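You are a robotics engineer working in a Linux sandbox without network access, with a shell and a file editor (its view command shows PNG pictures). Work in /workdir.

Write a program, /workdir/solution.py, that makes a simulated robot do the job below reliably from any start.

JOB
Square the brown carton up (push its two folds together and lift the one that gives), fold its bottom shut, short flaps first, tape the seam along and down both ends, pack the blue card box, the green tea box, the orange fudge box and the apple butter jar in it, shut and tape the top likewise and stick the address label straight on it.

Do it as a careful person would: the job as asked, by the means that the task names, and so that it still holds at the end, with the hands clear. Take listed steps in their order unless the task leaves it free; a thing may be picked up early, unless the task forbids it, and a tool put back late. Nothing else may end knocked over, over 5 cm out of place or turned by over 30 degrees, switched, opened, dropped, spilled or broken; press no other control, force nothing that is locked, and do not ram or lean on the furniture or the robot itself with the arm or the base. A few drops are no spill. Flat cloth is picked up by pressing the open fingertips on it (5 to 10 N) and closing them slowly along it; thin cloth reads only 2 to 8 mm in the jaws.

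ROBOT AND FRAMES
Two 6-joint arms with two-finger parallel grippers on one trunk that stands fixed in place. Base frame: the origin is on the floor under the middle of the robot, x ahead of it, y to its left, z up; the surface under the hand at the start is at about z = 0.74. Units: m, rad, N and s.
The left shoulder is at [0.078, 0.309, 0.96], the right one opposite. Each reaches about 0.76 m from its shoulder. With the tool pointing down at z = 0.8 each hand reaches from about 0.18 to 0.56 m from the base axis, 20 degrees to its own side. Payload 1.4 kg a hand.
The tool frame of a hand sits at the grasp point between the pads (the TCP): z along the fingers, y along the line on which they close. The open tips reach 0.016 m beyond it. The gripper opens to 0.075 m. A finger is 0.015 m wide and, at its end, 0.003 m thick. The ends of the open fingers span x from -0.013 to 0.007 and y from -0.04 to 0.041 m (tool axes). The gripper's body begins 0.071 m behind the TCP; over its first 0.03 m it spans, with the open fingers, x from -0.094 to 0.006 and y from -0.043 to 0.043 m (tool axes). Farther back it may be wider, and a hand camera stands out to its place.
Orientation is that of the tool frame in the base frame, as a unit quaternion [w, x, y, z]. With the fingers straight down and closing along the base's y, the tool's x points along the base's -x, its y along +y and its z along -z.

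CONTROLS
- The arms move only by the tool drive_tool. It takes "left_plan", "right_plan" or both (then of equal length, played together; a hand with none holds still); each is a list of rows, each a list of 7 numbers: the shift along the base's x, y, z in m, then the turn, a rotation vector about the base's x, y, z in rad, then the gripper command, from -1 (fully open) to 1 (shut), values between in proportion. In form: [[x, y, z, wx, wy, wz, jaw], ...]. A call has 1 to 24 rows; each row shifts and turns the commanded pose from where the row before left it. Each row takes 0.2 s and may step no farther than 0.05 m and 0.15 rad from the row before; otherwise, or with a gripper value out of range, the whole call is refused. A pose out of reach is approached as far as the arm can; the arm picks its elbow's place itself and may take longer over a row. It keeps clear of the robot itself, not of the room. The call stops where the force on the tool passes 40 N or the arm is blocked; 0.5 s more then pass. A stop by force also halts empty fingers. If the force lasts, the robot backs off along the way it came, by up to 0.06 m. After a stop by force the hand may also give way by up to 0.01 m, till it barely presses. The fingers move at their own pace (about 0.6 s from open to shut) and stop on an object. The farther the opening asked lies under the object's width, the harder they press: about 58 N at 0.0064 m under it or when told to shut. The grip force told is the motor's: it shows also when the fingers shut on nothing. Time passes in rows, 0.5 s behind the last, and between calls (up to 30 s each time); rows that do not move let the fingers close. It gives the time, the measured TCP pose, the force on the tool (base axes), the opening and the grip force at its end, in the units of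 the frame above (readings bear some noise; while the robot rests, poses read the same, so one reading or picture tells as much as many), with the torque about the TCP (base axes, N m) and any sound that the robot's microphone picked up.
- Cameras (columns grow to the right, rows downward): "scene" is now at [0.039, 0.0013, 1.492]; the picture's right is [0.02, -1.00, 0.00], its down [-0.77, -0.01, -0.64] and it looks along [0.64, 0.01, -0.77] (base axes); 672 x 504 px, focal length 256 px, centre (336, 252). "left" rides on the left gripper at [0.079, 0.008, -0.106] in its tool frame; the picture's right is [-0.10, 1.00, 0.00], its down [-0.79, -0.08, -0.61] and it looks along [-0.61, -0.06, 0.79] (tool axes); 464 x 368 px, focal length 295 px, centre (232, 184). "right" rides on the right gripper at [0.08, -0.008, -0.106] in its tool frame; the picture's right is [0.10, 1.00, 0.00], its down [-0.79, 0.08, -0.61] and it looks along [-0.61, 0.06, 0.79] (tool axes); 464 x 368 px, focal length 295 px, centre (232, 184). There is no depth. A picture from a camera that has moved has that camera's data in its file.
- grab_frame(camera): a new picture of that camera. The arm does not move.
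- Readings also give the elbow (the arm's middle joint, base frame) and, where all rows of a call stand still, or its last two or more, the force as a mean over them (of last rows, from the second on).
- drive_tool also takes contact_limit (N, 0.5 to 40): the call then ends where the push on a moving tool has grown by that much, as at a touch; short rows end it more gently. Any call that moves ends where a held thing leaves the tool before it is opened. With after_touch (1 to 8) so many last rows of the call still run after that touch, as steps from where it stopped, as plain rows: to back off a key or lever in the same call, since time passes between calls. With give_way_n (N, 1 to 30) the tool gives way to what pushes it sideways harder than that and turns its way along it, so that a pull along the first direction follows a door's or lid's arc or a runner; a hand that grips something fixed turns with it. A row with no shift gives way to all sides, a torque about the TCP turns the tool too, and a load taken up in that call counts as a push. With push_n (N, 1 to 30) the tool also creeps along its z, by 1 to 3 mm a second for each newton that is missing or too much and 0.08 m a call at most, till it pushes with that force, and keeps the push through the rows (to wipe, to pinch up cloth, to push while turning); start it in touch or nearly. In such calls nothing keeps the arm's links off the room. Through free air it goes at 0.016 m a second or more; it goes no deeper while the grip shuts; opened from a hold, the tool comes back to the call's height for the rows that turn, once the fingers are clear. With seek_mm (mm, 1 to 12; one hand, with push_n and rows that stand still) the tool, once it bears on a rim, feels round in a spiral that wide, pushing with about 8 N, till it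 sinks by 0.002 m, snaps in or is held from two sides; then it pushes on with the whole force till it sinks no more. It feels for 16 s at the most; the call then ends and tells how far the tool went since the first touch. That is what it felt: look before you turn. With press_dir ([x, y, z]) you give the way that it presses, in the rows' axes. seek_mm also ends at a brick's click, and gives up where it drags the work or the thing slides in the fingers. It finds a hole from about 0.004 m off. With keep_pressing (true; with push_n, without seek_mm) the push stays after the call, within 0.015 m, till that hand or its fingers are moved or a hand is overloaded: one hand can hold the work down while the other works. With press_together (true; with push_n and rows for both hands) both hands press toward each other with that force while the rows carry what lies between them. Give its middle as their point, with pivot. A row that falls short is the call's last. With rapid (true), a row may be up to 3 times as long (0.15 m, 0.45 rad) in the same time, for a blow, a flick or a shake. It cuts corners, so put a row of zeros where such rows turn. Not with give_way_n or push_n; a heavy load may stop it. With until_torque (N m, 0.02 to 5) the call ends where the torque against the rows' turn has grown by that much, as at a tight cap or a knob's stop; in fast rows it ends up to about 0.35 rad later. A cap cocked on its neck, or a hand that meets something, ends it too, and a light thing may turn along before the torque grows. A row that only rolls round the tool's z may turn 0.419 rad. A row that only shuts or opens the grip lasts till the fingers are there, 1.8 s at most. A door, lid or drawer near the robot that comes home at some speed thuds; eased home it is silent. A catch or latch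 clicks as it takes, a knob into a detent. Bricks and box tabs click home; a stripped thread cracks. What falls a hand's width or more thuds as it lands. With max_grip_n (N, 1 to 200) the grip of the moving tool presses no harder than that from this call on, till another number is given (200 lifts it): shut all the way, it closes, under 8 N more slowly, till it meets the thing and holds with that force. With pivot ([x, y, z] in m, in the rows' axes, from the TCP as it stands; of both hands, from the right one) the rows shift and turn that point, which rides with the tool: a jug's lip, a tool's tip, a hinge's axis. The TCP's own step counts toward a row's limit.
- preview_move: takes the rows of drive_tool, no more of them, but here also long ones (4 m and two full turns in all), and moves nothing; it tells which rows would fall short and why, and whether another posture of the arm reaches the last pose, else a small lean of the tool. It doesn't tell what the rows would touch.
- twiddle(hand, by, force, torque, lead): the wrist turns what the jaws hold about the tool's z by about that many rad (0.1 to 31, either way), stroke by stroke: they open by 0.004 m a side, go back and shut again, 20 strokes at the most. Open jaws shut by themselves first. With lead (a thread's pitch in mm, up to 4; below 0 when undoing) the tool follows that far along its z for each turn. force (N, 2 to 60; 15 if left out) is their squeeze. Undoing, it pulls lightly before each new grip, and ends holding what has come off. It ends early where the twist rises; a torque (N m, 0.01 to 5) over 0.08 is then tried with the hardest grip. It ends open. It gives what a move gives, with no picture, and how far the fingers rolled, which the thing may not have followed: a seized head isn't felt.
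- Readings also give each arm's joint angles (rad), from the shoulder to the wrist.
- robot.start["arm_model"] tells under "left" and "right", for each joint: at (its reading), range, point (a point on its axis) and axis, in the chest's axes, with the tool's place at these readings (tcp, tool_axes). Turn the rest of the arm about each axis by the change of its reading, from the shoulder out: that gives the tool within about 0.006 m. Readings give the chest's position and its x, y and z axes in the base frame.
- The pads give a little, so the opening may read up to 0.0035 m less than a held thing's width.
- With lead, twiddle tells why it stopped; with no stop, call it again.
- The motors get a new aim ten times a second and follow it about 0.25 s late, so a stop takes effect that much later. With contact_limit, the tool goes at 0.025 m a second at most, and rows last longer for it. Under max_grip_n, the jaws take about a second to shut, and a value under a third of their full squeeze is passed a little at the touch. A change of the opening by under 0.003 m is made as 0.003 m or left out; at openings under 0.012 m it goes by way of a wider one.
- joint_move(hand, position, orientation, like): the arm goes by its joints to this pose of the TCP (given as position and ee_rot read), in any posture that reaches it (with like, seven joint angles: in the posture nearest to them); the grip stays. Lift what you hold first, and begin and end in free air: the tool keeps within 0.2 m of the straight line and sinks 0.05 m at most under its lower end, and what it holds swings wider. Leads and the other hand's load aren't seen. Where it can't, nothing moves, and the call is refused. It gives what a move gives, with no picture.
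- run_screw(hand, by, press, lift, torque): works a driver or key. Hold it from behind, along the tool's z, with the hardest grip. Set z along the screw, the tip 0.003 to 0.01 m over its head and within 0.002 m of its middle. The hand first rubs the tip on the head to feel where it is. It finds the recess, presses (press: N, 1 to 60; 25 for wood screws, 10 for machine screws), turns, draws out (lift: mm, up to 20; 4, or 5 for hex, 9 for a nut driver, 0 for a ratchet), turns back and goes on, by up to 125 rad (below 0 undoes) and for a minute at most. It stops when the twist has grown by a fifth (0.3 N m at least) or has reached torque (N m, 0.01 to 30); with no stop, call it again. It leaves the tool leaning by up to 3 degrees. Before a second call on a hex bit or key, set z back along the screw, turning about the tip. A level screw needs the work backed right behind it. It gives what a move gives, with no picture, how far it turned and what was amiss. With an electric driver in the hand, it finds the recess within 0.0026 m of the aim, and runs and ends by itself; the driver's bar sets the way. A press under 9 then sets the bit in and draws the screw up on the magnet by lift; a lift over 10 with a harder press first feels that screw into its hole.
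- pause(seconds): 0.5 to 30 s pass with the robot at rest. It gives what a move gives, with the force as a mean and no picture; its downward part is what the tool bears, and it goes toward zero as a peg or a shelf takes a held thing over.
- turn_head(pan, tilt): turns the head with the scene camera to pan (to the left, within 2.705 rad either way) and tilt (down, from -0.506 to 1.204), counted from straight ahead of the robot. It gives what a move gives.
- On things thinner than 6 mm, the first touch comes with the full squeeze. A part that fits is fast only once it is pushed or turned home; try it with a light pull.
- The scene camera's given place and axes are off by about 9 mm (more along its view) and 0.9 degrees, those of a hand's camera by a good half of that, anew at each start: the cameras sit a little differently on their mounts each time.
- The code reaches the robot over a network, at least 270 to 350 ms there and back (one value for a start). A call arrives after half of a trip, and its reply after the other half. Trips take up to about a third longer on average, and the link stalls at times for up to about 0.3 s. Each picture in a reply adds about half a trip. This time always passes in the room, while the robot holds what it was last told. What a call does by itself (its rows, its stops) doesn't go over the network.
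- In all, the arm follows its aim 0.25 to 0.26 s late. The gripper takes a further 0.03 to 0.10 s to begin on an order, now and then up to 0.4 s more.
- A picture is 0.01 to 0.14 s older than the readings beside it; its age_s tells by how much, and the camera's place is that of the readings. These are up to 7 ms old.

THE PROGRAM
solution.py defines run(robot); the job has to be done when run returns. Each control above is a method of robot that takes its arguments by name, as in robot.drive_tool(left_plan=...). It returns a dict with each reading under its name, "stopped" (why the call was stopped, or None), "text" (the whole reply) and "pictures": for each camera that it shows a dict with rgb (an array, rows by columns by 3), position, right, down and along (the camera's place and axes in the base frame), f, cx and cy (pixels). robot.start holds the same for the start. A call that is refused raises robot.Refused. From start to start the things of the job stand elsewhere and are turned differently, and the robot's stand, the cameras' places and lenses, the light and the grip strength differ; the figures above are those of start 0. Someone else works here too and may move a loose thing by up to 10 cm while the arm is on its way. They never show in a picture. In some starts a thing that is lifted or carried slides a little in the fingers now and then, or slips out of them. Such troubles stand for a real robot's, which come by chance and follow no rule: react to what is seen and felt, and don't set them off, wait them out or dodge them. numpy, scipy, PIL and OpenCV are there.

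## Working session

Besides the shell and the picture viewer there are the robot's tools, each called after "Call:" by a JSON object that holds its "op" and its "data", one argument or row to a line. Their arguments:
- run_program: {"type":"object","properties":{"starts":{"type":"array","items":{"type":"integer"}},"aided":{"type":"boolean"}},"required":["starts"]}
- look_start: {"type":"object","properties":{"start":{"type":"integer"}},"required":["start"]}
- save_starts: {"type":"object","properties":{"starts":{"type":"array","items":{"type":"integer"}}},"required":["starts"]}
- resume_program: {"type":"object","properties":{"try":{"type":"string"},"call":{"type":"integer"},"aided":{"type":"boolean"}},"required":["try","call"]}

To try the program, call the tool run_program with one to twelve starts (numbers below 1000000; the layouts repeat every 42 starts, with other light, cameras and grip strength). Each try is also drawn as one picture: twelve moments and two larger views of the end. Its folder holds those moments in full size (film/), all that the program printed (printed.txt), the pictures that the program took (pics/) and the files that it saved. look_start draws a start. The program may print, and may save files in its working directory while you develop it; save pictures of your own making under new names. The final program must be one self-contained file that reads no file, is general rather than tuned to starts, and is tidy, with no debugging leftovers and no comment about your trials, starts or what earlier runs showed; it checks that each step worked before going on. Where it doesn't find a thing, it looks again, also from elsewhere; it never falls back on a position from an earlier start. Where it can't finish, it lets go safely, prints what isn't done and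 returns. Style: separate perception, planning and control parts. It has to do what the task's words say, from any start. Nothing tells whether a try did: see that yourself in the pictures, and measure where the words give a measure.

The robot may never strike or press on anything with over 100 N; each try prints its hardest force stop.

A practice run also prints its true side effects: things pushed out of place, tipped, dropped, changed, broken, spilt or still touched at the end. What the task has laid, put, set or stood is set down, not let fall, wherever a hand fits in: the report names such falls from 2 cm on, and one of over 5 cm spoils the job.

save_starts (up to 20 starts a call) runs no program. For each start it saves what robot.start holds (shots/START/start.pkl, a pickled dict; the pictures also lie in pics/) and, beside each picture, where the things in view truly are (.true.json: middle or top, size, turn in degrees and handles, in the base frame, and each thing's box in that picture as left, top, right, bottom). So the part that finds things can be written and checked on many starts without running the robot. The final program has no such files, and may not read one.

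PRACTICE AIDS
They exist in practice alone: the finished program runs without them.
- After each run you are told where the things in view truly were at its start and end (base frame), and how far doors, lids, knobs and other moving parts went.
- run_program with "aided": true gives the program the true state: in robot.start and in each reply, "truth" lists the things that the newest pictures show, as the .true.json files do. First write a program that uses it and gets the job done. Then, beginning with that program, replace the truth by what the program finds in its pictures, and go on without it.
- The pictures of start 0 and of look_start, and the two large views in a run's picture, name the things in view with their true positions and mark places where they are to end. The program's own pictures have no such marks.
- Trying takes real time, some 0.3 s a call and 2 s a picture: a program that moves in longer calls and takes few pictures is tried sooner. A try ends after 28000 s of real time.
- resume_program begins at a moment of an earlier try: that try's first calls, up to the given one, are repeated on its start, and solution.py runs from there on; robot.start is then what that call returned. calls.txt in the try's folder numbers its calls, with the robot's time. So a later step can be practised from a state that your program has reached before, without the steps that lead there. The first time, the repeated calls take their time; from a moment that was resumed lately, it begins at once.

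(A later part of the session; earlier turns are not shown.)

View /workdir/v/a.png

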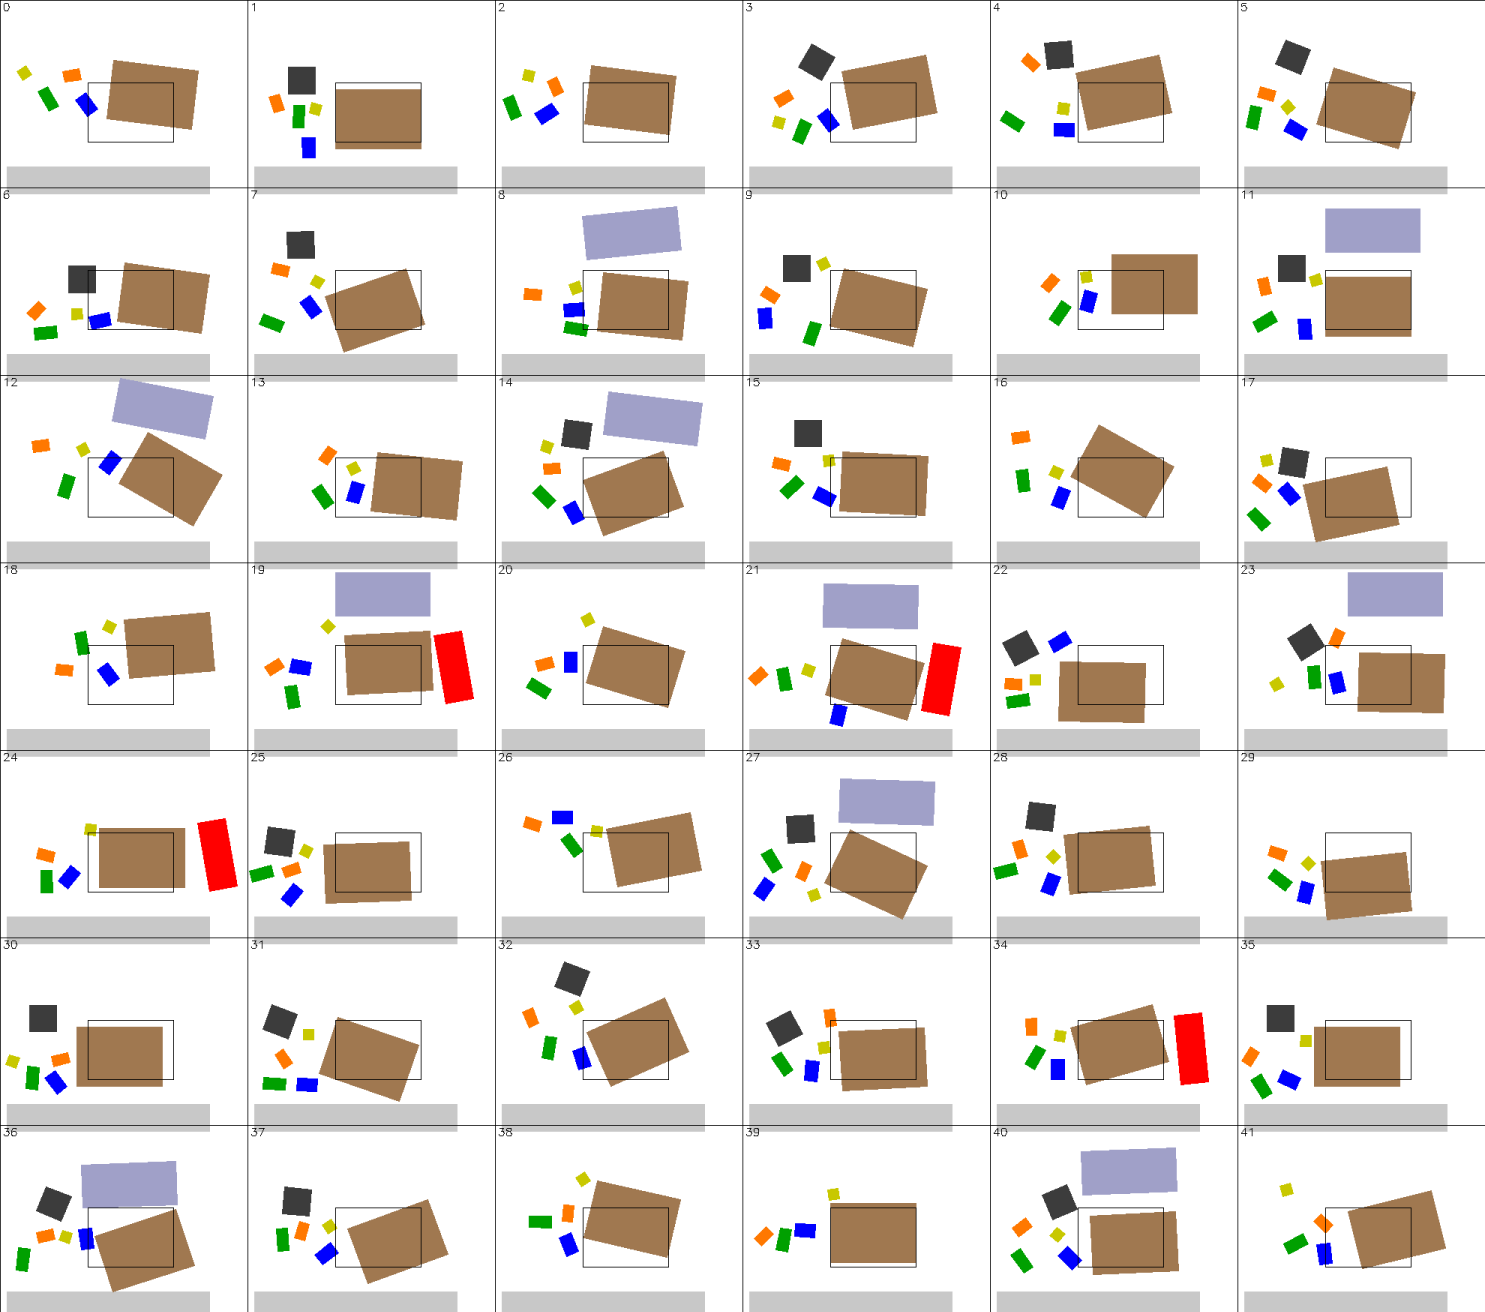

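```bash
cd /workdir; tail -12 runs/020_start11/calls.txt | cut -c1-150; cat mk.sh
cat > mk.sh <<'E'
#!/bin/bash
# mk.sh exp.py [RUN CALL]
python3 - "$@" > solution.py <<'P'
import sys,glob,pickle,re,numpy as np
print(open('lib.py').read())
if len(sys.argv)>2:
    d=glob.glob('runs/%s_*'%sys.argv[2])[0]
    l=[x for x in open(d+'/calls.txt') if re.match(r'\s*%s\b'%sys.argv[3],x)][0]; print(l[:90].strip(),file=sys.stderr)
    t=float(re.findall(r'([\d.]+) s',l)[0])
    c=[c for c in pickle.load(open(d+'/calls.pkl','rb')) if c[1]['time']<=t+.06][-1]
    print('RESUME=',{h:(v[0].tolist(),v[1].tolist(),c[2][h] if len(c)>2 else 1) for h,v in c[0].items()})
print(open(sys.argv[1]).read())
P
E
python3 - <<'E'
s=open('lib.py').read()
s=s.replace("s.cmd={h:(s.p(h),s.R(h)) for h in ARM}\n    def note","s.cmd={h:(s.p(h),s.R(h)) for h in ARM}\n        for h,v in RESUME.items(): s.cmd[h]=(np.array(v[0]),np.array(v[1])); s.jaw[h]=v[2]\n    def rec(s,r): s.calls.append((dict(s.cmd),{k:v for k,v in r.items() if k not in('pictures','text')},dict(s.jaw))); pickle.dump(s.calls,open('calls.pkl','wb'))\n    def note")
s=s.replace("s.calls.append((dict(s.cmd),{k:v for k,v in r.items() if k not in('pictures','text')}))\n            if","s.rec(r)\n            if")
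s=s.replace("        return s.note(s.robot.drive_tool(**{h+'_plan':[[0,0,0,0,0,0,jaw]]},**kw))","        r=s.note(s.robot.drive_tool(**{h+'_plan':[[0,0,0,0,0,0,jaw]]},**kw)); s.rec(r); return r")
s=s.replace("class Bot:","RESUME={}\nclass Bot:")
s=s.replace("    def tip(s,h)","""    def fine(b,h,t,tol=0.0012,n=8,w=V(1,1,1)):
        b.go(h,*t,step=0.004,quiet=1)
        for i in range(n):
            e=(t[0]+t[1]@TIP-b.tip(h))*w
            if np.abs(e).max()<tol: break
            b.go(h,b.cmd[h][0]+0.7*e,step=0.002,quiet=1)
        b.show(h,t)
    def tip(s,h)""")
open('lib.py','w').write(s)
E
```

```text
19 31.4 s drive_tool
20 33.8 s drive_tool
21 34.1 s grab_frame
22 36.1 s drive_tool
23 36.5 s grab_frame
24 38.7 s drive_tool
25 39.0 s grab_frame
26 42.0 s drive_tool
27 42.3 s grab_frame
28 42.8 s grab_frame
29 48.4 s drive_tool
30 48.7 s grab_frame
#!/bin/bash
cd /workdir; cat lib.py "$@" > solution.py; python3 -m py_compile solution.py
```

```bash
cd /workdir; cat > e.py <<'E'
def run(robot):
    b=Bot(robot)
    RR=Rx(22)@DOWN
    def tip(th):
        a=np.radians(th); c=V(.319,-.005-.22-.16*np.cos(a)-.0035*np.sin(a),.7435+.16*np.sin(a)-.0035*np.cos(a))
        return c+[0,-.002,-.012]
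    for t0,t1 in((30,60),(60,90),(90,115)):
        pts=[b.ff(Rr,T(tip(t),RR),[0,2,0]) for t in np.arange(t0+5,t1+1,5)]
        b.rows({Rr:b.path(Rr,pts,step=.008)}); b.show(Rr); b.show(L); b.pic('scene'); b.tr()
    b.rows({Rr:b.path(Rr,[T(tip(t),RR) for t in (110,100,90,80,70)],step=.01)}); b.pic('scene'); b.tr()
    b.go(Rr,b.cmd[Rr][0]+[0,-.02,.05]); b.pic(L)
    b.go(L,b.p(L)+[0,0,.003],b.R(L),step=.01); b.go(L,b.p(L)+[-.01,.04,.08])
    b.note(robot.pause(seconds=5)); b.pic('scene'); b.tr()
E
./mk.sh e.py 020 28
```

```text
28 42.8 s grab_frame
```

Call:
{"op": "resume_program", "data": {
  "try": "020_start11",
  "call": 28,
  "aided": true
}}

```text
start 11: the program ran to its end; ended at 69 s after 14 calls; force stops 0; side effects: none; picture: runs/021_start11/film.png
truly, at the start (base frame, m): blue card box middle [0.27, 0.08, 0.75], turned 3.0 degrees; brown carton inside top [0.325, -0.12, 0.823], turned -90.0 degrees; green tea box middle [0.304, 0.257, 0.759], turned 120.0 degrees; orange fudge box middle [0.46, 0.26, 0.755], turned 13.0 degrees; apple butter jar middle [0.487, 0.031, 0.764], turned 107.0 degrees; address label middle [0.515, 0.14, 0.815], turned -90.0 degrees; brown carton left bottom flap middle [0.283, -0.09, 0.748], turned to 0.0 degrees (shut 90.0, open 0.0); brown carton front bottom flap middle [0.279, -0.12, 0.742], turned to 0.0 degrees (shut 90.0, open 0.0); brown carton left wall middle [0.37, -0.09, 0.748], turned to 2.0 degrees (shut 90.0, open 0.0); brown carton left top flap middle [0.457, -0.09, 0.748], turned to 0.0 degrees (shut 90.0, open 0.0); brown carton back bottom flap middle [0.279, -0.28, 0.751], turned to 0.0 degrees (shut 90.0, open 0.0); brown carton front top flap middle [0.461, -0.12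, 0.742], turned to 0.0 degrees (shut 90.0, open 0.0); brown carton back wall middle [0.37, -0.28, 0.751], turned to 178.0 degrees (shut 90.0, open 0.0); brown carton back top flap middle [0.461, -0.28, 0.751], turned to 0.0 degrees (shut 90.0, open 0.0); label feeder middle [0.541, 0.14, 0.777], turned -90.0 degrees; leaflet middle [0.709, -0.22, 0.873], turned -90.0 degrees
truly, at the end (base frame, m): brown carton middle [0.432, -0.112, 0.742], turned -87.0 degrees; blue card box middle [0.27, 0.08, 0.75], turned 3.0 degrees; brown carton inside top [0.387, -0.114, 0.824], turned -87.0 degrees; green tea box middle [0.304, 0.257, 0.759], turned 120.0 degrees; orange fudge box middle [0.46, 0.26, 0.755], turned 13.0 degrees; apple butter jar middle [0.487, 0.046, 0.764], turned 105.0 degrees; address label middle [0.515, 0.14, 0.815], turned -90.0 degrees; brown carton left bottom flap middle [0.342, -0.055, 0.807], turned to 0.3 degrees (shut 90.0, open 0.0); brown carton front bottom flap middle [0.341, -0.116, 0.742], turned to -0.1 degrees (shut 90.0, open 0.0); brown carton back bottom flap middle [0.345, -0.216, 0.87], turned to 0.8 degrees (shut 90.0, open 0.0); brown carton right bottom flap middle [0.352, -0.277, 0.805], turned to 1.4 degrees (shut 90.0, open 0.0); brown carton left wall middle [0.429, -0.051, 0.807], turned to 51.1 degrees (shut 90.0, open 0.0); brown carton back wall middle [0.436, -0.212, 0.87], turned to 128.9 degrees (shut 90.0, open 0.0); brown carton right wall middle [0.439, -0.274, 0.805], turned to 51.1 degrees (shut 90.0, open 0.0); brown carton left top flap middle [0.516, -0.047, 0.807], turned to 0.0 degrees (shut 90.0, open 0.0); brown carton back top flap middle [0.528, -0.208, 0.87], turned to 0.0 degrees (shut 90.0, open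 0.0)
truly, parts that move: brown carton left bottom flap turns from 90 (shut) to 0 (open) degrees: 0 at the start, 0 to 0.3 on the way, 0.3 at the end; brown carton front bottom flap turns from 90 (shut) to 0 (open) degrees: 0 at the start, -0.2 to 0.9 on the way, -0.1 at the end; brown carton left wall turns from 90 (shut) to 0 (open) degrees: 2 at the start, 2 to 113.5 on the way, 51.1 at the end; brown carton left top flap turns from 90 (shut) to 0 (open) degrees: 0 at the start, 0 to 0 on the way, 0 at the end; brown carton back bottom flap turns from 90 (shut) to 0 (open) degrees: 0 at the start, -1.7 to 0.8 on the way, 0.8 at the end; brown carton front top flap turns from 90 (shut) to 0 (open) degrees: 0 at the start, 0 to 0.2 on the way, 0.2 at the end; brown carton back wall turns from 90 (shut) to 0 (open) degrees: 178 at the start, 66.5 to 178 on the way, 128.9 at the end; brown carton back top flap turns from 90 (shut) to 0 (open) degrees: 0 at the start, 0 to 0 on the way, 0 at the end
46s r tip [ 318 -319  868]  F [ 2 -4  1] g0.0
46s l tip [ 307 -140  744]  F [-1  0 11] g0.0
   T bbf=-1 bw=125 lw=54 rbf=4 [0.432, -0.112, 0.743] -87.0 1
50s r tip [ 318 -232  891]  F [ 0 -2  1] g0.0
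50s l tip [ 307 -140  744]  F [-1  0 11] g0.0
   T bw=93 lw=86 rbf=5 [0.432, -0.112, 0.742] -87.0 0
53s r tip [ 317 -162  880]  F [-1 -1  2] g0.0
53s l tip [ 307 -140  744]  F [-1  1 11] g0.0
   T bw=66 lw=113 rbf=5 rw=113 [0.432, -0.112, 0.742] -87.0 0
   T bw=111 lw=68 rbf=2 rw=68 [0.432, -0.112, 0.742] -87.0 0
59s r tip [ 317 -307  928] err [-2 -1 -2] 0.6deg F [-2  2 -3] g0.0
62s l tip [ 308 -141  748] err [ 1 -1  1] 0.5deg F [ 1 -4 -1] g0.0
63s l tip [ 298 -103  824] err [ 0 -2 -4] 0.3deg F [ 2 -5 -2] g0.0
   T bw=128 lw=51 rbf=1 rw=51 [0.432, -0.112, 0.742] -87.0 0
```

```bash
cd /workdir
tail -15 runs/021_start11/calls.txt | tr '\n' ';'; cat > e.py <<'E'
def run(robot):
    b=Bot(robot)
    RR=Rx(22)@DOWN
    def tip(th):
        a=np.radians(th); c=V(.319+max(0,th-110)*.002,-.005-.22-.16*np.cos(a)-.0035*np.sin(a),.7435+.16*np.sin(a)-.0035*np.cos(a))
        k=np.clip((th-100)/30,0,1)
        return c+V(0,-.002,-.012)*(1-k)+k*.015*V(0,np.cos(a),-np.sin(a))
    def arc(a,c):
        b.rows({Rr:b.path(Rr,[T(tip(t),RR) for t in np.linspace(a,c,abs(c-a)//5+1)[1:]],step=.02)}); b.pic('scene'); print(a,c,end=''); b.tr()
    b.note(robot.pause(seconds=30))
    arc(115,45)
    arc(45,115); arc(115,45)
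    arc(45,135); arc(135,55)
    arc(55,150); arc(150,65)
    b.note(robot.pause(seconds=30)); b.pic('scene'); b.tr()
E
./mk.sh e.py 021 34
```

```text
28 42.8 s grab_frame;29 46.0 s drive_tool;30 46.4 s grab_frame;31 49.8 s drive_tool;32 50.1 s grab_frame;33 53.1 s drive_tool;34 53.5 s grab_frame;35 57.5 s drive_tool;36 57.8 s grab_frame;37 59.2 s drive_tool;38 59.5 s grab_frame;39 61.6 s drive_tool;40 63.0 s drive_tool;41 68.8 s pause;42 69.2 s grab_frame;34 53.5 s grab_frame
```

Call:
{"op": "resume_program", "data": {
  "try": "021_start11",
  "call": 34,
  "aided": true
}}

```text
start 11: the program ran to its end; ended at 148 s after 17 calls; force stops 0; side effects: care carton front bottom is still touched; picture: runs/022_start11/film.png
truly, at the start (base frame, m): blue card box middle [0.27, 0.08, 0.75], turned 3.0 degrees; brown carton inside top [0.325, -0.12, 0.823], turned -90.0 degrees; green tea box middle [0.304, 0.257, 0.759], turned 120.0 degrees; orange fudge box middle [0.46, 0.26, 0.755], turned 13.0 degrees; apple butter jar middle [0.487, 0.031, 0.764], turned 107.0 degrees; address label middle [0.515, 0.14, 0.815], turned -90.0 degrees; brown carton left bottom flap middle [0.283, -0.09, 0.748], turned to 0.0 degrees (shut 90.0, open 0.0); brown carton front bottom flap middle [0.279, -0.12, 0.742], turned to 0.0 degrees (shut 90.0, open 0.0); brown carton left wall middle [0.37, -0.09, 0.748], turned to 2.0 degrees (shut 90.0, open 0.0); brown carton left top flap middle [0.457, -0.09, 0.748], turned to 0.0 degrees (shut 90.0, open 0.0); brown carton back bottom flap middle [0.279, -0.28, 0.751], turned to 0.0 degrees (shut 90.0, open 0.0); brown carton front top flap middle [0.461, -0.12, 0.742], turned to 0.0 degrees (shut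 90.0, open 0.0); brown carton back wall middle [0.37, -0.28, 0.751], turned to 178.0 degrees (shut 90.0, open 0.0); brown carton back top flap middle [0.461, -0.28, 0.751], turned to 0.0 degrees (shut 90.0, open 0.0); label feeder middle [0.541, 0.14, 0.777], turned -90.0 degrees; leaflet middle [0.709, -0.22, 0.873], turned -90.0 degrees
truly, at the end (base frame, m): brown carton middle [0.461, -0.114, 0.742], turned -110.0 degrees; blue card box middle [0.27, 0.08, 0.75], turned 3.0 degrees; green tea box middle [0.304, 0.257, 0.759], turned 120.0 degrees; orange fudge box middle [0.46, 0.26, 0.755], turned 13.0 degrees; apple butter jar middle [0.519, 0.056, 0.764], turned -178.0 degrees; address label middle [0.515, 0.14, 0.815], turned -90.0 degrees; brown carton right bottom flap middle [0.339, -0.193, 0.823], turned to 1.5 degrees (shut 90.0, open 0.0); brown carton front bottom flap middle [0.375, -0.083, 0.742], turned to 0.0 degrees (shut 90.0, open 0.0); brown carton right wall middle [0.42, -0.224, 0.823], turned to 85.9 degrees (shut 90.0, open 0.0); brown carton back bottom flap middle [0.371, -0.093, 0.904], turned to 0.8 degrees (shut 90.0, open 0.0); brown carton right top flap middle [0.502, -0.255, 0.823], turned to 0.0 degrees (shut 90.0, open 0.0); brown carton left bottom flap middle [0.415, 0.015, 0.824], turned to 0.3 degrees (shut 90.0, open 0.0); brown carton back wall middle [0.457, -0.125, 0.905], turned to 94.1 degrees (shut 90.0, open 0.0); brown carton left wall middle [0.497, -0.014, 0.824], turned to 85.9 degrees (shut 90.0, open 0.0); brown carton back top flap middle [0.543, -0.156, 0.905], turned to 0.0 degrees (shut 90.0, open 0.0); red tape gun middle [0.384, -0.536, 0.769], turned 10.0 degrees
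truly, parts that move: brown carton left bottom flap turns from 90 (shut) to 0 (open) degrees: 0 at the start, 0 to 0.3 on the way, 0.3 at the end; brown carton front bottom flap turns from 90 (shut) to 0 (open) degrees: 0 at the start, -0.4 to 0.9 on the way, 0 at the end; brown carton left wall turns from 90 (shut) to 0 (open) degrees: 2 at the start, 2 to 135 on the way, 85.9 at the end; brown carton left top flap turns from 90 (shut) to 0 (open) degrees: 0 at the start, 0 to 0.9 on the way, 0.9 at the end; brown carton back bottom flap turns from 90 (shut) to 0 (open) degrees: 0 at the start, -1.7 to 0.8 on the way, 0.8 at the end; brown carton front top flap turns from 90 (shut) to 0 (open) degrees: 0 at the start, 0 to 0 on the way, 0 at the end; brown carton back wall turns from 90 (shut) to 0 (open) degrees: 178 at the start, 45 to 178 on the way, 94.1 at the end; brown carton back top flap turns from 90 (shut) to 0 (open) degrees: 0 at the start, 0 to 0 on the way, 0 at the end
115 45   T bw=118 lw=61 rbf=1 rw=61 [0.432, -0.112, 0.742] -87.0 0
45 115   T bw=67 lw=112 rbf=3 rw=112 [0.432, -0.112, 0.742] -87.0 0
115 45   T bw=118 lw=61 rbf=1 rw=61 [0.432, -0.112, 0.742] -87.0 0
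45 135   T bw=48 lw=132 rbf=3 rw=132 [0.438, -0.119, 0.742] -91.0 0
135 55   T bw=103 lw=76 rbf=1 rw=76 [0.438, -0.119, 0.742] -91.0 0
55 150   T bw=45 lw=135 rbf=2 rw=135 [0.468, -0.118, 0.742] -106.0 0
150 65   T bw=94 lw=135 rbf=1 rw=85 [0.461, -0.114, 0.742] -110.0 0
   T bw=94 lw=135 rbf=1 rw=85 [0.461, -0.114, 0.742] -110.0 0
```

```bash
cd /workdir
cat > fl.py <<'E'
from lib import *
Q0=V(0,.3,1.55,1.2,1.57,0)
def ok(h,p,R):
    for q0 in (Q0,V(0,0,2,0,1.57,1),V(0,0,2,0,1.57,-1)):
        q,e=ARM[h].ik(p,R,q0)
        if e<.001: break
    if e>.001: return 'x'
    B=arm_balls(h,q)
    if plat_clear(B)<.012: return 'p'
    return str(int(min(9,max(0,((B[:,2]-B[:,3]).min()-.74)*100))))
for c,yaw in(((.40,-.15),0),((.40,-.15),-25),((.42,-.28),-35),((.42,-.28),-15)):
  for inw in(45,55,65):
    for cam in(1,-1):
        o=[]
        for h,sg in((L,1),(Rr,-1)):
            R0=Rx(-sg*inw)@Rz(90*sg*cam)@DOWN   # cam=1: camera on wall side
            s=''
            for lean in range(90,-41,-10):
                W=Rz(yaw); R=W@Ry(-lean)@R0; z=.83 if lean>50 else .89
                s+=ok(h,*T(V(*c,z)+W@V(0,sg*.115,0),R)[:2])
            o.append(s)
        print(c,yaw,inw,cam,*o)
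E
python3 fl.py
```

```text
(0.4, -0.15) 0 45 1 xx5599xxxxxxxx x45599999999xx
(0.4, -0.15) 0 45 -1 xxp89999999999 xxp89999999xxx
(0.4, -0.15) 0 55 1 xx4499xxxxxxxx x4449999999xxx
(0.4, -0.15) 0 55 -1 xxx69999999999 xxxxxxxx999xxx
(0.4, -0.15) 0 65 1 xx3399xxxxxxxx x3339999999xxx
(0.4, -0.15) 0 65 -1 xxx59999999999 xxxxxxxxxxxxxx
(0.4, -0.15) -25 45 1 4455999999xxxx xxxx9999999999
(0.4, -0.15) -25 45 -1 x578999999xxxx xxxx9999999999
(0.4, -0.15) -25 55 1 4444999999xxxx xxxx9999999999
(0.4, -0.15) -25 55 -1 x566999999xxxx xxxxx999999999
(0.4, -0.15) -25 65 1 4333999999xxxx xxxp9999999999
(0.4, -0.15) -25 65 -1 x555999999xxxx xxxx9999999999
(0.42, -0.28) -35 45 1 445599xxxxxxxx xxxp9999999999
(0.42, -0.28) -35 45 -1 4578999xxxxxxx xxxx999999999x
(0.42, -0.28) -35 55 1 44449xxxxxxxxx xxpp9999999999
(0.42, -0.28) -35 55 -1 4566999xxxxxxx xxxx999999999x
(0.42, -0.28) -35 65 1 p33xxxxxxxxxxx xpp39999999999
(0.42, -0.28) -35 65 -1 455599xxxxxxxx xxpp999999999x
(0.42, -0.28) -15 45 1 445599999xxxxx x4559999999xxx
(0.42, -0.28) -15 45 -1 457899999xxxxx xxpxxxx9999xxx
(0.42, -0.28) -15 55 1 44449999xxxxxx x4449999999xxx
(0.42, -0.28) -15 55 -1 4566999999xxxx xxxxxxxxxxxxxx
(0.42, -0.28) -15 65 1 4333999xxxxxxx x23399999xxxxx
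(0.42, -0.28) -15 65 -1 45559999999xxx xxxxxxxxxxxxxx
```

```bash
cd /workdir; cat >> lib.py <<'E'
MODEL={'':(0,0,-.0817),' back wall':(0,0,.0817),' left wall':(0,.1117,0),' right wall':(0,-.1117,0)}
for e,sx in(('bottom',-1),('top',1)):
    MODEL.update({' front %s flap'%e:(sx*.051,0,-.0817),' back %s flap'%e:(sx*.051,0,.0817),' left %s flap'%e:(sx*.047,.1117,0),' right %s flap'%e:(sx*.047,-.1117,0)})
def box_pose(b,pic=True):
    if pic: b.pic('scene')
    A=[];B=[]
    for t in b.r['truth']:
        k=t['name'][12:]
        if t['name'].startswith('brown carton') and k in MODEL: A.append(MODEL[k]); B.append(t['pivot'] if 'flap' in k else t['centre'])
    A=np.array(A);B=np.array(B); R=Rot.align_vectors(B-B.mean(0),A-A.mean(0))[0].as_matrix(); c=B.mean(0)-R@A.mean(0)
    fl=' '.join(sorted('%s=%d'%(''.join(w[0] for w in t['name'].split()[2:]),t['now']) for t in b.r['truth'] if abs(t.get('now',0))>=2 and 'back wall' not in t['name']))
    print('   BOX',np.round(c*1000).astype(int),'top',np.round(R[:,0],2),'left',np.round(R[:,1],2),len(A),fl)
    return c,R
def flat_pose(b):
    b.pic('scene'); T_={t['name'][13:]:t for t in b.r['truth']}
    for k,sx,sy in(('front bottom flap',.051,0),('back bottom flap',.051,.16),('left bottom flap',.047,-.03),('back top flap',-.051,.16),('left top flap',-.047,-.03)):
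        if k in T_:
            t=T_[k]; ax=np.array(t['axis']); ax[2]=0; ax*=np.sign(ax[1])/np.linalg.norm(ax); W=np.c_[np.cross(ax,[0,0,1]),ax,[0,0,1]]
            o=np.array(t['pivot'])+W@V(sx,sy,0); o[2]=.74; print('   FLAT',o,np.round(np.degrees(np.arctan2(-ax[0],ax[1])))); return o,W
E
cat > s1.py <<'E'
def square(b):
    o,W=flat_pose(b); P=lambda x,y,z:o+W@V(x,y,z)
    RR=W@Rx(22)@DOWN; RL=W@Ry(-25)@Rz(-90)@Ry(-10)@DOWN; e=-.131; yp=-.02
    b.go2(T(P(e-.015,yp,.05),RL,1),T(P(e+.025,-.295,.05),RR,1))
    b.go2(b.ff(L,T(P(e-.015,yp,0),RL),[0,0,-4]),b.ff(Rr,T(P(e+.025,-.295,0),RR),[0,0,-3]),step=0.01)
    z=b.tip(L)[2]-.74
    b.fine(L,T(P(e-.008,yp,z+.006),RL),w=V(.3,.3,1))
    for i in range(4): b.go(L,b.cmd[L][0]+W@V(.005,0,.6*(.74+z+.006-b.tip(L)[2])),step=0.002,quiet=1)
    p=b.tip(L)
    b.go(L,*b.ff(L,T([p[0],p[1],.74+z+.003],RL),W@V(1,0,-10)),step=0.004)
    o,W=flat_pose(b)
    def tip(th):
        a=np.radians(th); c=P(e+.02+np.clip(th-100,0,30)*.002,-.11-.16*np.cos(a)-.0035*np.sin(a),.0035+.16*np.sin(a)-.0035*np.cos(a))
        k=np.clip((th-100)/30,0,1); c=c+W@(V(0,-.002,-.012)*(1-k)+k*.015*V(0,np.cos(a),-np.sin(a))); c[2]=max(c[2],.74)
        return c
    b.go(Rr,*T(P(e+.02,-.283,.002),RR),step=0.004)
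    b.rows({Rr:b.path(Rr,[b.ff(Rr,T(tip(t),RR),W@V(0,np.interp(t,[0,30,60],[4,4,1.5]),0)) for t in [2,5,8,12,16,22]+list(range(30,141,5))],step=.012)})
    b.note(b.robot.pause(seconds=6)); box_pose(b)
    b.rows({Rr:b.path(Rr,[T(tip(t),RR) for t in range(135,70,-5)],step=.02)})
    b.go(Rr,*T(b.tip(Rr)+W@V(0,-.03,.03),RR))
    b.go(L,b.p(L)+[0,0,.003],b.R(L),step=.01); b.go(L,b.p(L)+W@V(-.02,0,.03));b.go(L,b.p(L)+W@V(0,0,.18))
    box_pose(b)
def slide(b,to):
    o,W=flat_pose(b); R=Rx(10)@DOWN; p=o+W@V(0,-.08,.012); d=V(*to,.74)-o
    b.go(Rr,*T(p+[0,0,.03],R,1),quiet=1)
    b.go(Rr,*b.ff(Rr,T(p,R),[0,0,-4]),step=0.01,quiet=1)
    b.go(Rr,*b.ff(Rr,T(p+d,R),2*d/np.linalg.norm(d)+[0,0,-4]),step=0.01,quiet=1)
    b.go(Rr,*T(p+d+[0,0,.04],R),quiet=1); b.go(Rr,*T([.35,-.45,.86],R),quiet=1)
def side_R(W,sg,roll,inw=55,lean=15):
    return W@Ry(-lean)@Rx(-sg*inw)@Rz(roll)@DOWN
def flip(b,to,F=7,r0=55):
    c,R=box_pose(b); ay=R[:,1]*np.sign(R[1,1]); ay[2]=0; ay/=np.linalg.norm(ay); W=np.c_[np.cross(ay,[0,0,1]),ay,[0,0,1]]
    def hands(c,d,roll,F=0):
        o=[]
        for h,sg in((L,1),(Rr,-1)):
            t=T(c+W@V(0,sg*(.1135+.003+d),0),side_R(W,sg,sg*roll),1)
            o.append(b.ff(h,t,W@V(0,-sg*F,0)))
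        return o
    b.go2(*hands(c+[0,0,.16],.04,-r0)); b.go2(*hands(c,.03,-r0)); b.go2(*hands(c,0,-r0),step=.008)
    b.go2(*hands(c,0,-r0,F),step=.008)
    top=V(*to,.74+.175); b.go2(*hands(top,0,-r0,F),step=.015); box_pose(b)
    for r in np.linspace(-r0,r0,3)[1:]: b.go2(*hands(top,0,r,F),astep=.1); box_pose(b)
    return hands
E
cat > e.py <<'E'
exec(open('/workdir/s1.py').read()) if 0 else None
E
cat s1.py > e.py; cat >> e.py <<'E'
def run(robot):
    b=Bot(robot)
    b.go2(T([.32,.1,.9],Ry(-25)@Rz(-90)@DOWN,1),T([.35,-.45,.86],DOWN,1))
    slide(b,(.42,-.16)); square(b); flip(b,(.42,-.16))
E
./mk.sh e.py; python3 - <<'E'
from lib import *
exec(open('s1.py').read())
for h,sg in((L,1),(Rr,-1)):
  for roll in(-110,-55,0,55,110):
    R=side_R(np.eye(3),sg,sg*roll); q,e=ARM[h].ik(*T([.42,-.16+sg*.115,.88],R)[:2],V(0,.3,1.55,1.2,1.57,0)); R2=side_R(np.eye(3),sg,sg*(roll+10))
    print(h,roll,np.round(q,2),round(e,3),np.round(np.degrees(logr(R2@R.T))), round(plat_clear(arm_balls(h,q)),3))
E
```

```text
left -110 [ 0.62  0.38  2.04 -0.1   0.95 -1.16] 0.0 [-1.  8.  6.] 0.125
left -55 [ 0.55  0.47  1.86  0.02  0.9  -0.26] 0.0 [-1.  8.  6.] 0.121
left 0 [0.48 0.56 1.82 0.01 0.85 0.63] 0.0 [-1.  8.  6.] 0.116
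left 55 [ 0.45  0.58  1.94 -0.11  0.83  1.56] 0.0 [-1.  8.  6.] 0.115
left 110 [ 0.48  0.54  2.14 -0.27  0.85  2.06] 0.148 [-1.  8.  6.] 0.118
right -110 [-0.31  0.37  1.94  1.02  0.6  -2.06] 0.123 [ 1.  8. -6.] 0.125
right -55 [-0.29  0.5   1.73  1.07  0.6  -1.47] 0.0 [ 1.  8. -6.] 0.12
right 0 [-0.32  0.66  1.58  1.11  0.6  -0.57] 0.0 [ 1.  8. -6.] 0.111
right 55 [-0.38  0.73  1.61  1.09  0.62  0.29] 0.0 [ 1.  8. -6.] 0.106
right 110 [-0.42  0.67  1.79  1.03  0.63  1.18] 0.0 [ 1.  8. -6.] 0.11
```

Call:
{"op": "run_program", "data": {
  "starts": [11],
  "aided": true
}}

```text
start 11: the program ran to its end; ended at 84 s after 40 calls; force stops 0; side effects: none; picture: runs/023_start11/film.png
truly, at the start (base frame, m): blue card box middle [0.27, 0.08, 0.75], turned 3.0 degrees; brown carton inside top [0.325, -0.12, 0.823], turned -90.0 degrees; green tea box middle [0.304, 0.257, 0.759], turned 120.0 degrees; orange fudge box middle [0.46, 0.26, 0.755], turned 13.0 degrees; apple butter jar middle [0.487, 0.031, 0.764], turned 107.0 degrees; address label middle [0.515, 0.14, 0.815], turned -90.0 degrees; brown carton left bottom flap middle [0.283, -0.09, 0.748], turned to 0.0 degrees (shut 90.0, open 0.0); brown carton front bottom flap middle [0.279, -0.12, 0.742], turned to 0.0 degrees (shut 90.0, open 0.0); brown carton left wall middle [0.37, -0.09, 0.748], turned to 2.0 degrees (shut 90.0, open 0.0); brown carton left top flap middle [0.457, -0.09, 0.748], turned to 0.0 degrees (shut 90.0, open 0.0); brown carton back bottom flap middle [0.279, -0.28, 0.751], turned to 0.0 degrees (shut 90.0, open 0.0); brown carton front top flap middle [0.461, -0.12, 0.742], turned to 0.0 degrees (shut 90.0, open 0.0); brown carton back wall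 middle [0.37, -0.28, 0.751], turned to 178.0 degrees (shut 90.0, open 0.0); brown carton back top flap middle [0.461, -0.28, 0.751], turned to 0.0 degrees (shut 90.0, open 0.0); label feeder middle [0.541, 0.14, 0.777], turned -90.0 degrees; leaflet middle [0.709, -0.22, 0.873], turned -90.0 degrees
truly, at the end (base frame, m): blue card box middle [0.27, 0.08, 0.75], turned 3.0 degrees; brown carton inside top [0.369, -0.131, 0.823], turned -88.0 degrees; green tea box middle [0.304, 0.257, 0.759], turned 120.0 degrees; orange fudge box middle [0.46, 0.26, 0.755], turned 13.0 degrees; apple butter jar middle [0.487, 0.031, 0.764], turned 107.0 degrees; address label middle [0.515, 0.14, 0.815], turned -90.0 degrees; brown carton back wall middle [0.418, -0.29, 0.752], turned to 177.6 degrees (shut 90.0, open 0.0); brown carton left wall middle [0.413, -0.1, 0.749], turned to 2.4 degrees (shut 90.0, open 0.0); brown carton back top flap middle [0.509, -0.287, 0.752], turned to 0.1 degrees (shut 90.0, open 0.0); brown carton back bottom flap middle [0.327, -0.292, 0.752], turned to 0.2 degrees (shut 90.0, open 0.0); brown carton left bottom flap middle [0.326, -0.102, 0.749], turned to 0.1 degrees (shut 90.0, open 0.0); brown carton left top flap middle [0.5, -0.098, 0.749], turned to 0.0 degrees (shut 90.0, open 0.0); brown carton front bottom flap middle [0.323, -0.133, 0.742], turned to 0.1 degrees (shut 90.0, open 0.0); brown carton front top flap middle [0.505, -0.128, 0.742], turned to 0.1 degrees (shut 90.0, open 0.0); red tape gun middle [0.362, -0.465, 0.769], turned 3.0 degrees; label feeder middle [0.541, 0.14, 0.777], turned -90.0 degrees
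truly, parts that move: brown carton left bottom flap turns from 90 (shut) to 0 (open) degrees: 0 at the start, 0 to 0.1 on the way, 0.1 at the end; brown carton front bottom flap turns from 90 (shut) to 0 (open) degrees: 0 at the start, 0 to 0.1 on the way, 0.1 at the end; brown carton left wall turns from 90 (shut) to 0 (open) degrees: 2 at the start, 2 to 3.4 on the way, 2.4 at the end; brown carton left top flap turns from 90 (shut) to 0 (open) degrees: 0 at the start, 0 to 0 on the way, 0 at the end; brown carton back bottom flap turns from 90 (shut) to 0 (open) degrees: 0 at the start, 0 to 0.2 on the way, 0.2 at the end; brown carton front top flap turns from 90 (shut) to 0 (open) degrees: 0 at the start, 0 to 0.1 on the way, 0.1 at the end; brown carton back wall turns from 90 (shut) to 0 (open) degrees: 178 at the start, 176.6 to 178 on the way, 177.6 at the end; brown carton back top flap turns from 90 (shut) to 0 (open) degrees: 0 at the start, 0 to 0.1 on the way, 0.1 at the end
4s l tip [320 102 900] err [0 2 0] 0.4deg F [ 1 -2  1] g0.0
4s r tip [ 349 -450  860] err [-1  0  0] 0.4deg F [-5  1 -1] g0.0
   FLAT [ 0.37 -0.12  0.74] -0.0
   FLAT [ 0.409  -0.1485  0.74  ] 2.0
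17s l tip [ 265 -173  794] err [1 0 4] 0.3deg F [-2 10  0] g0.0
17s r tip [ 314 -449  792] err [ 2 -2  2] 0.6deg F [ 3 -3  0] g0.0
19s l tip [ 259 -166  743] err [ 4 -3 21] 1.1deg F [-1  4  7] g0.0
19s r tip [ 314 -448  744] err [ 1  2 10] 0.6deg F [-1  0  5] g0.0
21s l tip [ 270 -173  748] err [-1  0 -1] 0.5deg F [ 1 -1  0] g0.0
31s l tip [ 288 -171  745] err [ 14 -25  41] 7.0deg F [ 1 -6  8] g0.0
   FLAT [ 0.412 -0.149  0.74 ] 1.0
33s r tip [ 309 -435  743] err [ 3 -1  1] 0.7deg F [ 2 -3  0] g0.0
   BOX [ 414 -211  711] top [ 1.    0.03 -0.  ] left [-0.02  0.63  0.77] 8 lw=3
59s r tip [ 305 -337  914] err [ 0  0 -1] 0.2deg F [-3  3 -2] g0.0
61s l tip [ 289 -167  748] err [1 1 0] 0.3deg F [ 0 -3  0] g0.0
62s l tip [ 270 -166  775] err [ 1  1 -3] 0.2deg F [-2  9  1] g0.0
64s l tip [ 271 -165  956] err [1 1 1] 0.6deg F [ 0  3 -1] g0.0
   BOX [ 415 -211  711] top [1.   0.03 0.01] left [-0.03  0.63  0.77] 8 lw=3
   BOX [ 415 -211  711] top [1.   0.03 0.01] left [-0.03  0.63  0.77] 8 lw=3
68s l tip [410 -53 875] err [2 1 4] 0.4deg F [ 4 -2  0] g0.0
68s r tip [ 421 -365  871] err [0 2 0] 0.2deg F [-2  2  0] g0.0
70s l tip [425 -66 747] err [16 -1 35] 3.2deg F [-5  8 23] g0.0
70s r tip [ 422 -366  777] err [ 3 -8 66] 6.0deg F [-1  3 31] g0.0
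71s l tip [436 -85 747] err [25  9 36] 3.6deg F [-4 14 24] g0.0
71s r tip [ 423 -357  765] err [  4 -29  55] 8.8deg F [ 0 -3 30] g0.0
73s l tip [ 425 -118  762] err [14  7 21] 2.3deg F [-4 11 18] g0.0
73s r tip [ 420 -354  762] err [ 12 -52  45] 13.5deg F [ 0 -7 30] g0.0
77s l tip [410 -68 933] err [-1  0 -3] 0.6deg F [-1  1 -2] g0.0
77s r tip [ 418 -254  924] err [ 0 -2 -3] 0.3deg F [ 0 -2 -2] g0.0
   BOX [ 415 -197  709] top [ 1.    0.03 -0.  ] left [-0.01  0.62  0.78] 8 lw=2
80s l tip [410 -64 934] err [ 0 -1  3] 0.3deg F [-1 -1  0] g0.0
80s r tip [ 420 -254  927] err [ 0  0 -1] 0.3deg F [-5  3  0] g0.0
   BOX [ 415 -197  709] top [ 1.    0.03 -0.  ] left [-0.01  0.62  0.78] 8 lw=2
84s l tip [408 -60 930] err [ 0 -1  0] 0.2deg F [2 0 0] g0.0
84s r tip [ 421 -258  925] err [0 0 0] 0.5deg F [ 4 -4 -1] g0.0
   BOX [ 415 -197  709] top [ 1.    0.03 -0.  ] left [-0.01  0.62  0.78] 8 lw=2
```

```bash
cd /workdir; python3 hm.py 023 2 1 0 1 2 3; ls runs/023_start11/film; python3 - <<'E'
from vis import *
for r in load('023')[:4]: print(r['time'],[(t['centre'],t['yaw']) for t in r['truth'] if 'gun' in t['name']])
E
```

```text
00_0s.png
01_10s.png
02_14s.png
03_27s.png
04_39s.png
05_54s.png
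06_54s.png
07_64s.png
08_70s.png
09_77s.png
10_81s.png
11_84s.png
3.5 [([0.384, -0.536, 0.769], 10.0)]
13.7 [([0.384, -0.536, 0.769], 10.0)]
30.8 [([0.384, -0.534, 0.77], 10.0)]
53.5 []
```

View /workdir/v/a.png

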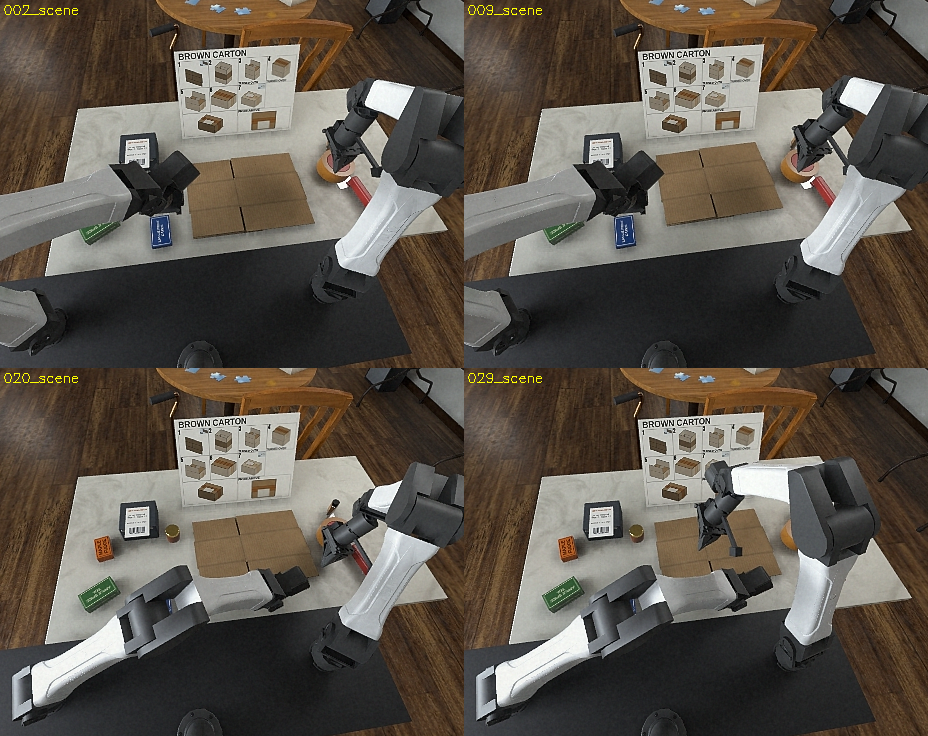

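```bash
cd /workdir
python3 - <<'E'
import json,glob
for n in (19,24,34):
    T={t['name']:t for f in glob.glob(f'shots/{n}/pics/*.true.json') for t in json.load(open(f))['things']}
    print(n,{k[:12]:(t.get('centre') or t['top'])[:2]+[t['yaw']] for k,t in T.items() if 'yaw' in t})
E
cat s1.py > e.py; cat >> e.py <<'E'
def run(robot):
    b=Bot(robot)
    b.go2(T([.32,.1,.9],Ry(-25)@Rz(-90)@DOWN,1),T([.35,-.35,.88],DOWN,1))
    slide(b,(.44,-.11)); square(b); flip(b,(.42,-.13))
E
./mk.sh e.py
```

```text
19 {'blue card bo': [0.434, 0.144, -100.0], 'brown carton': [0.404, -0.172, -87.0], 'green tea bo': [0.302, 0.18, 10.0], 'orange fudge': [0.436, 0.259, 123.0], 'apple butter': [0.615, 0.021, 136.0], 'address labe': [0.565, 0.14, -90.0], 'red tape gun': [0.434, -0.536, 10.0], 'leaflet': [0.759, -0.22, -90.0]}
24 {'blue card bo': [0.334, 0.072, -39.0], 'brown carton': [0.375, -0.17, -90.0], 'green tea bo': [0.315, 0.173, 1.0], 'orange fudge': [0.431, 0.177, -104.0], 'apple butter': [0.546, -0.022, 84.0], 'address labe': [0.565, 0.09, -90.0], 'red tape gun': [0.434, -0.586, 10.0]}
34 {'blue card bo': [0.315, 0.079, -180.0], 'brown carton': [0.358, -0.131, -74.0], 'green tea bo': [0.367, 0.178, 150.0], 'orange fudge': [0.503, 0.196, -178.0], 'apple butter': [0.461, 0.069, 171.0], 'address labe': [0.563, 0.088, -97.0], 'red tape gun': [0.405, -0.515, 6.0]}
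```

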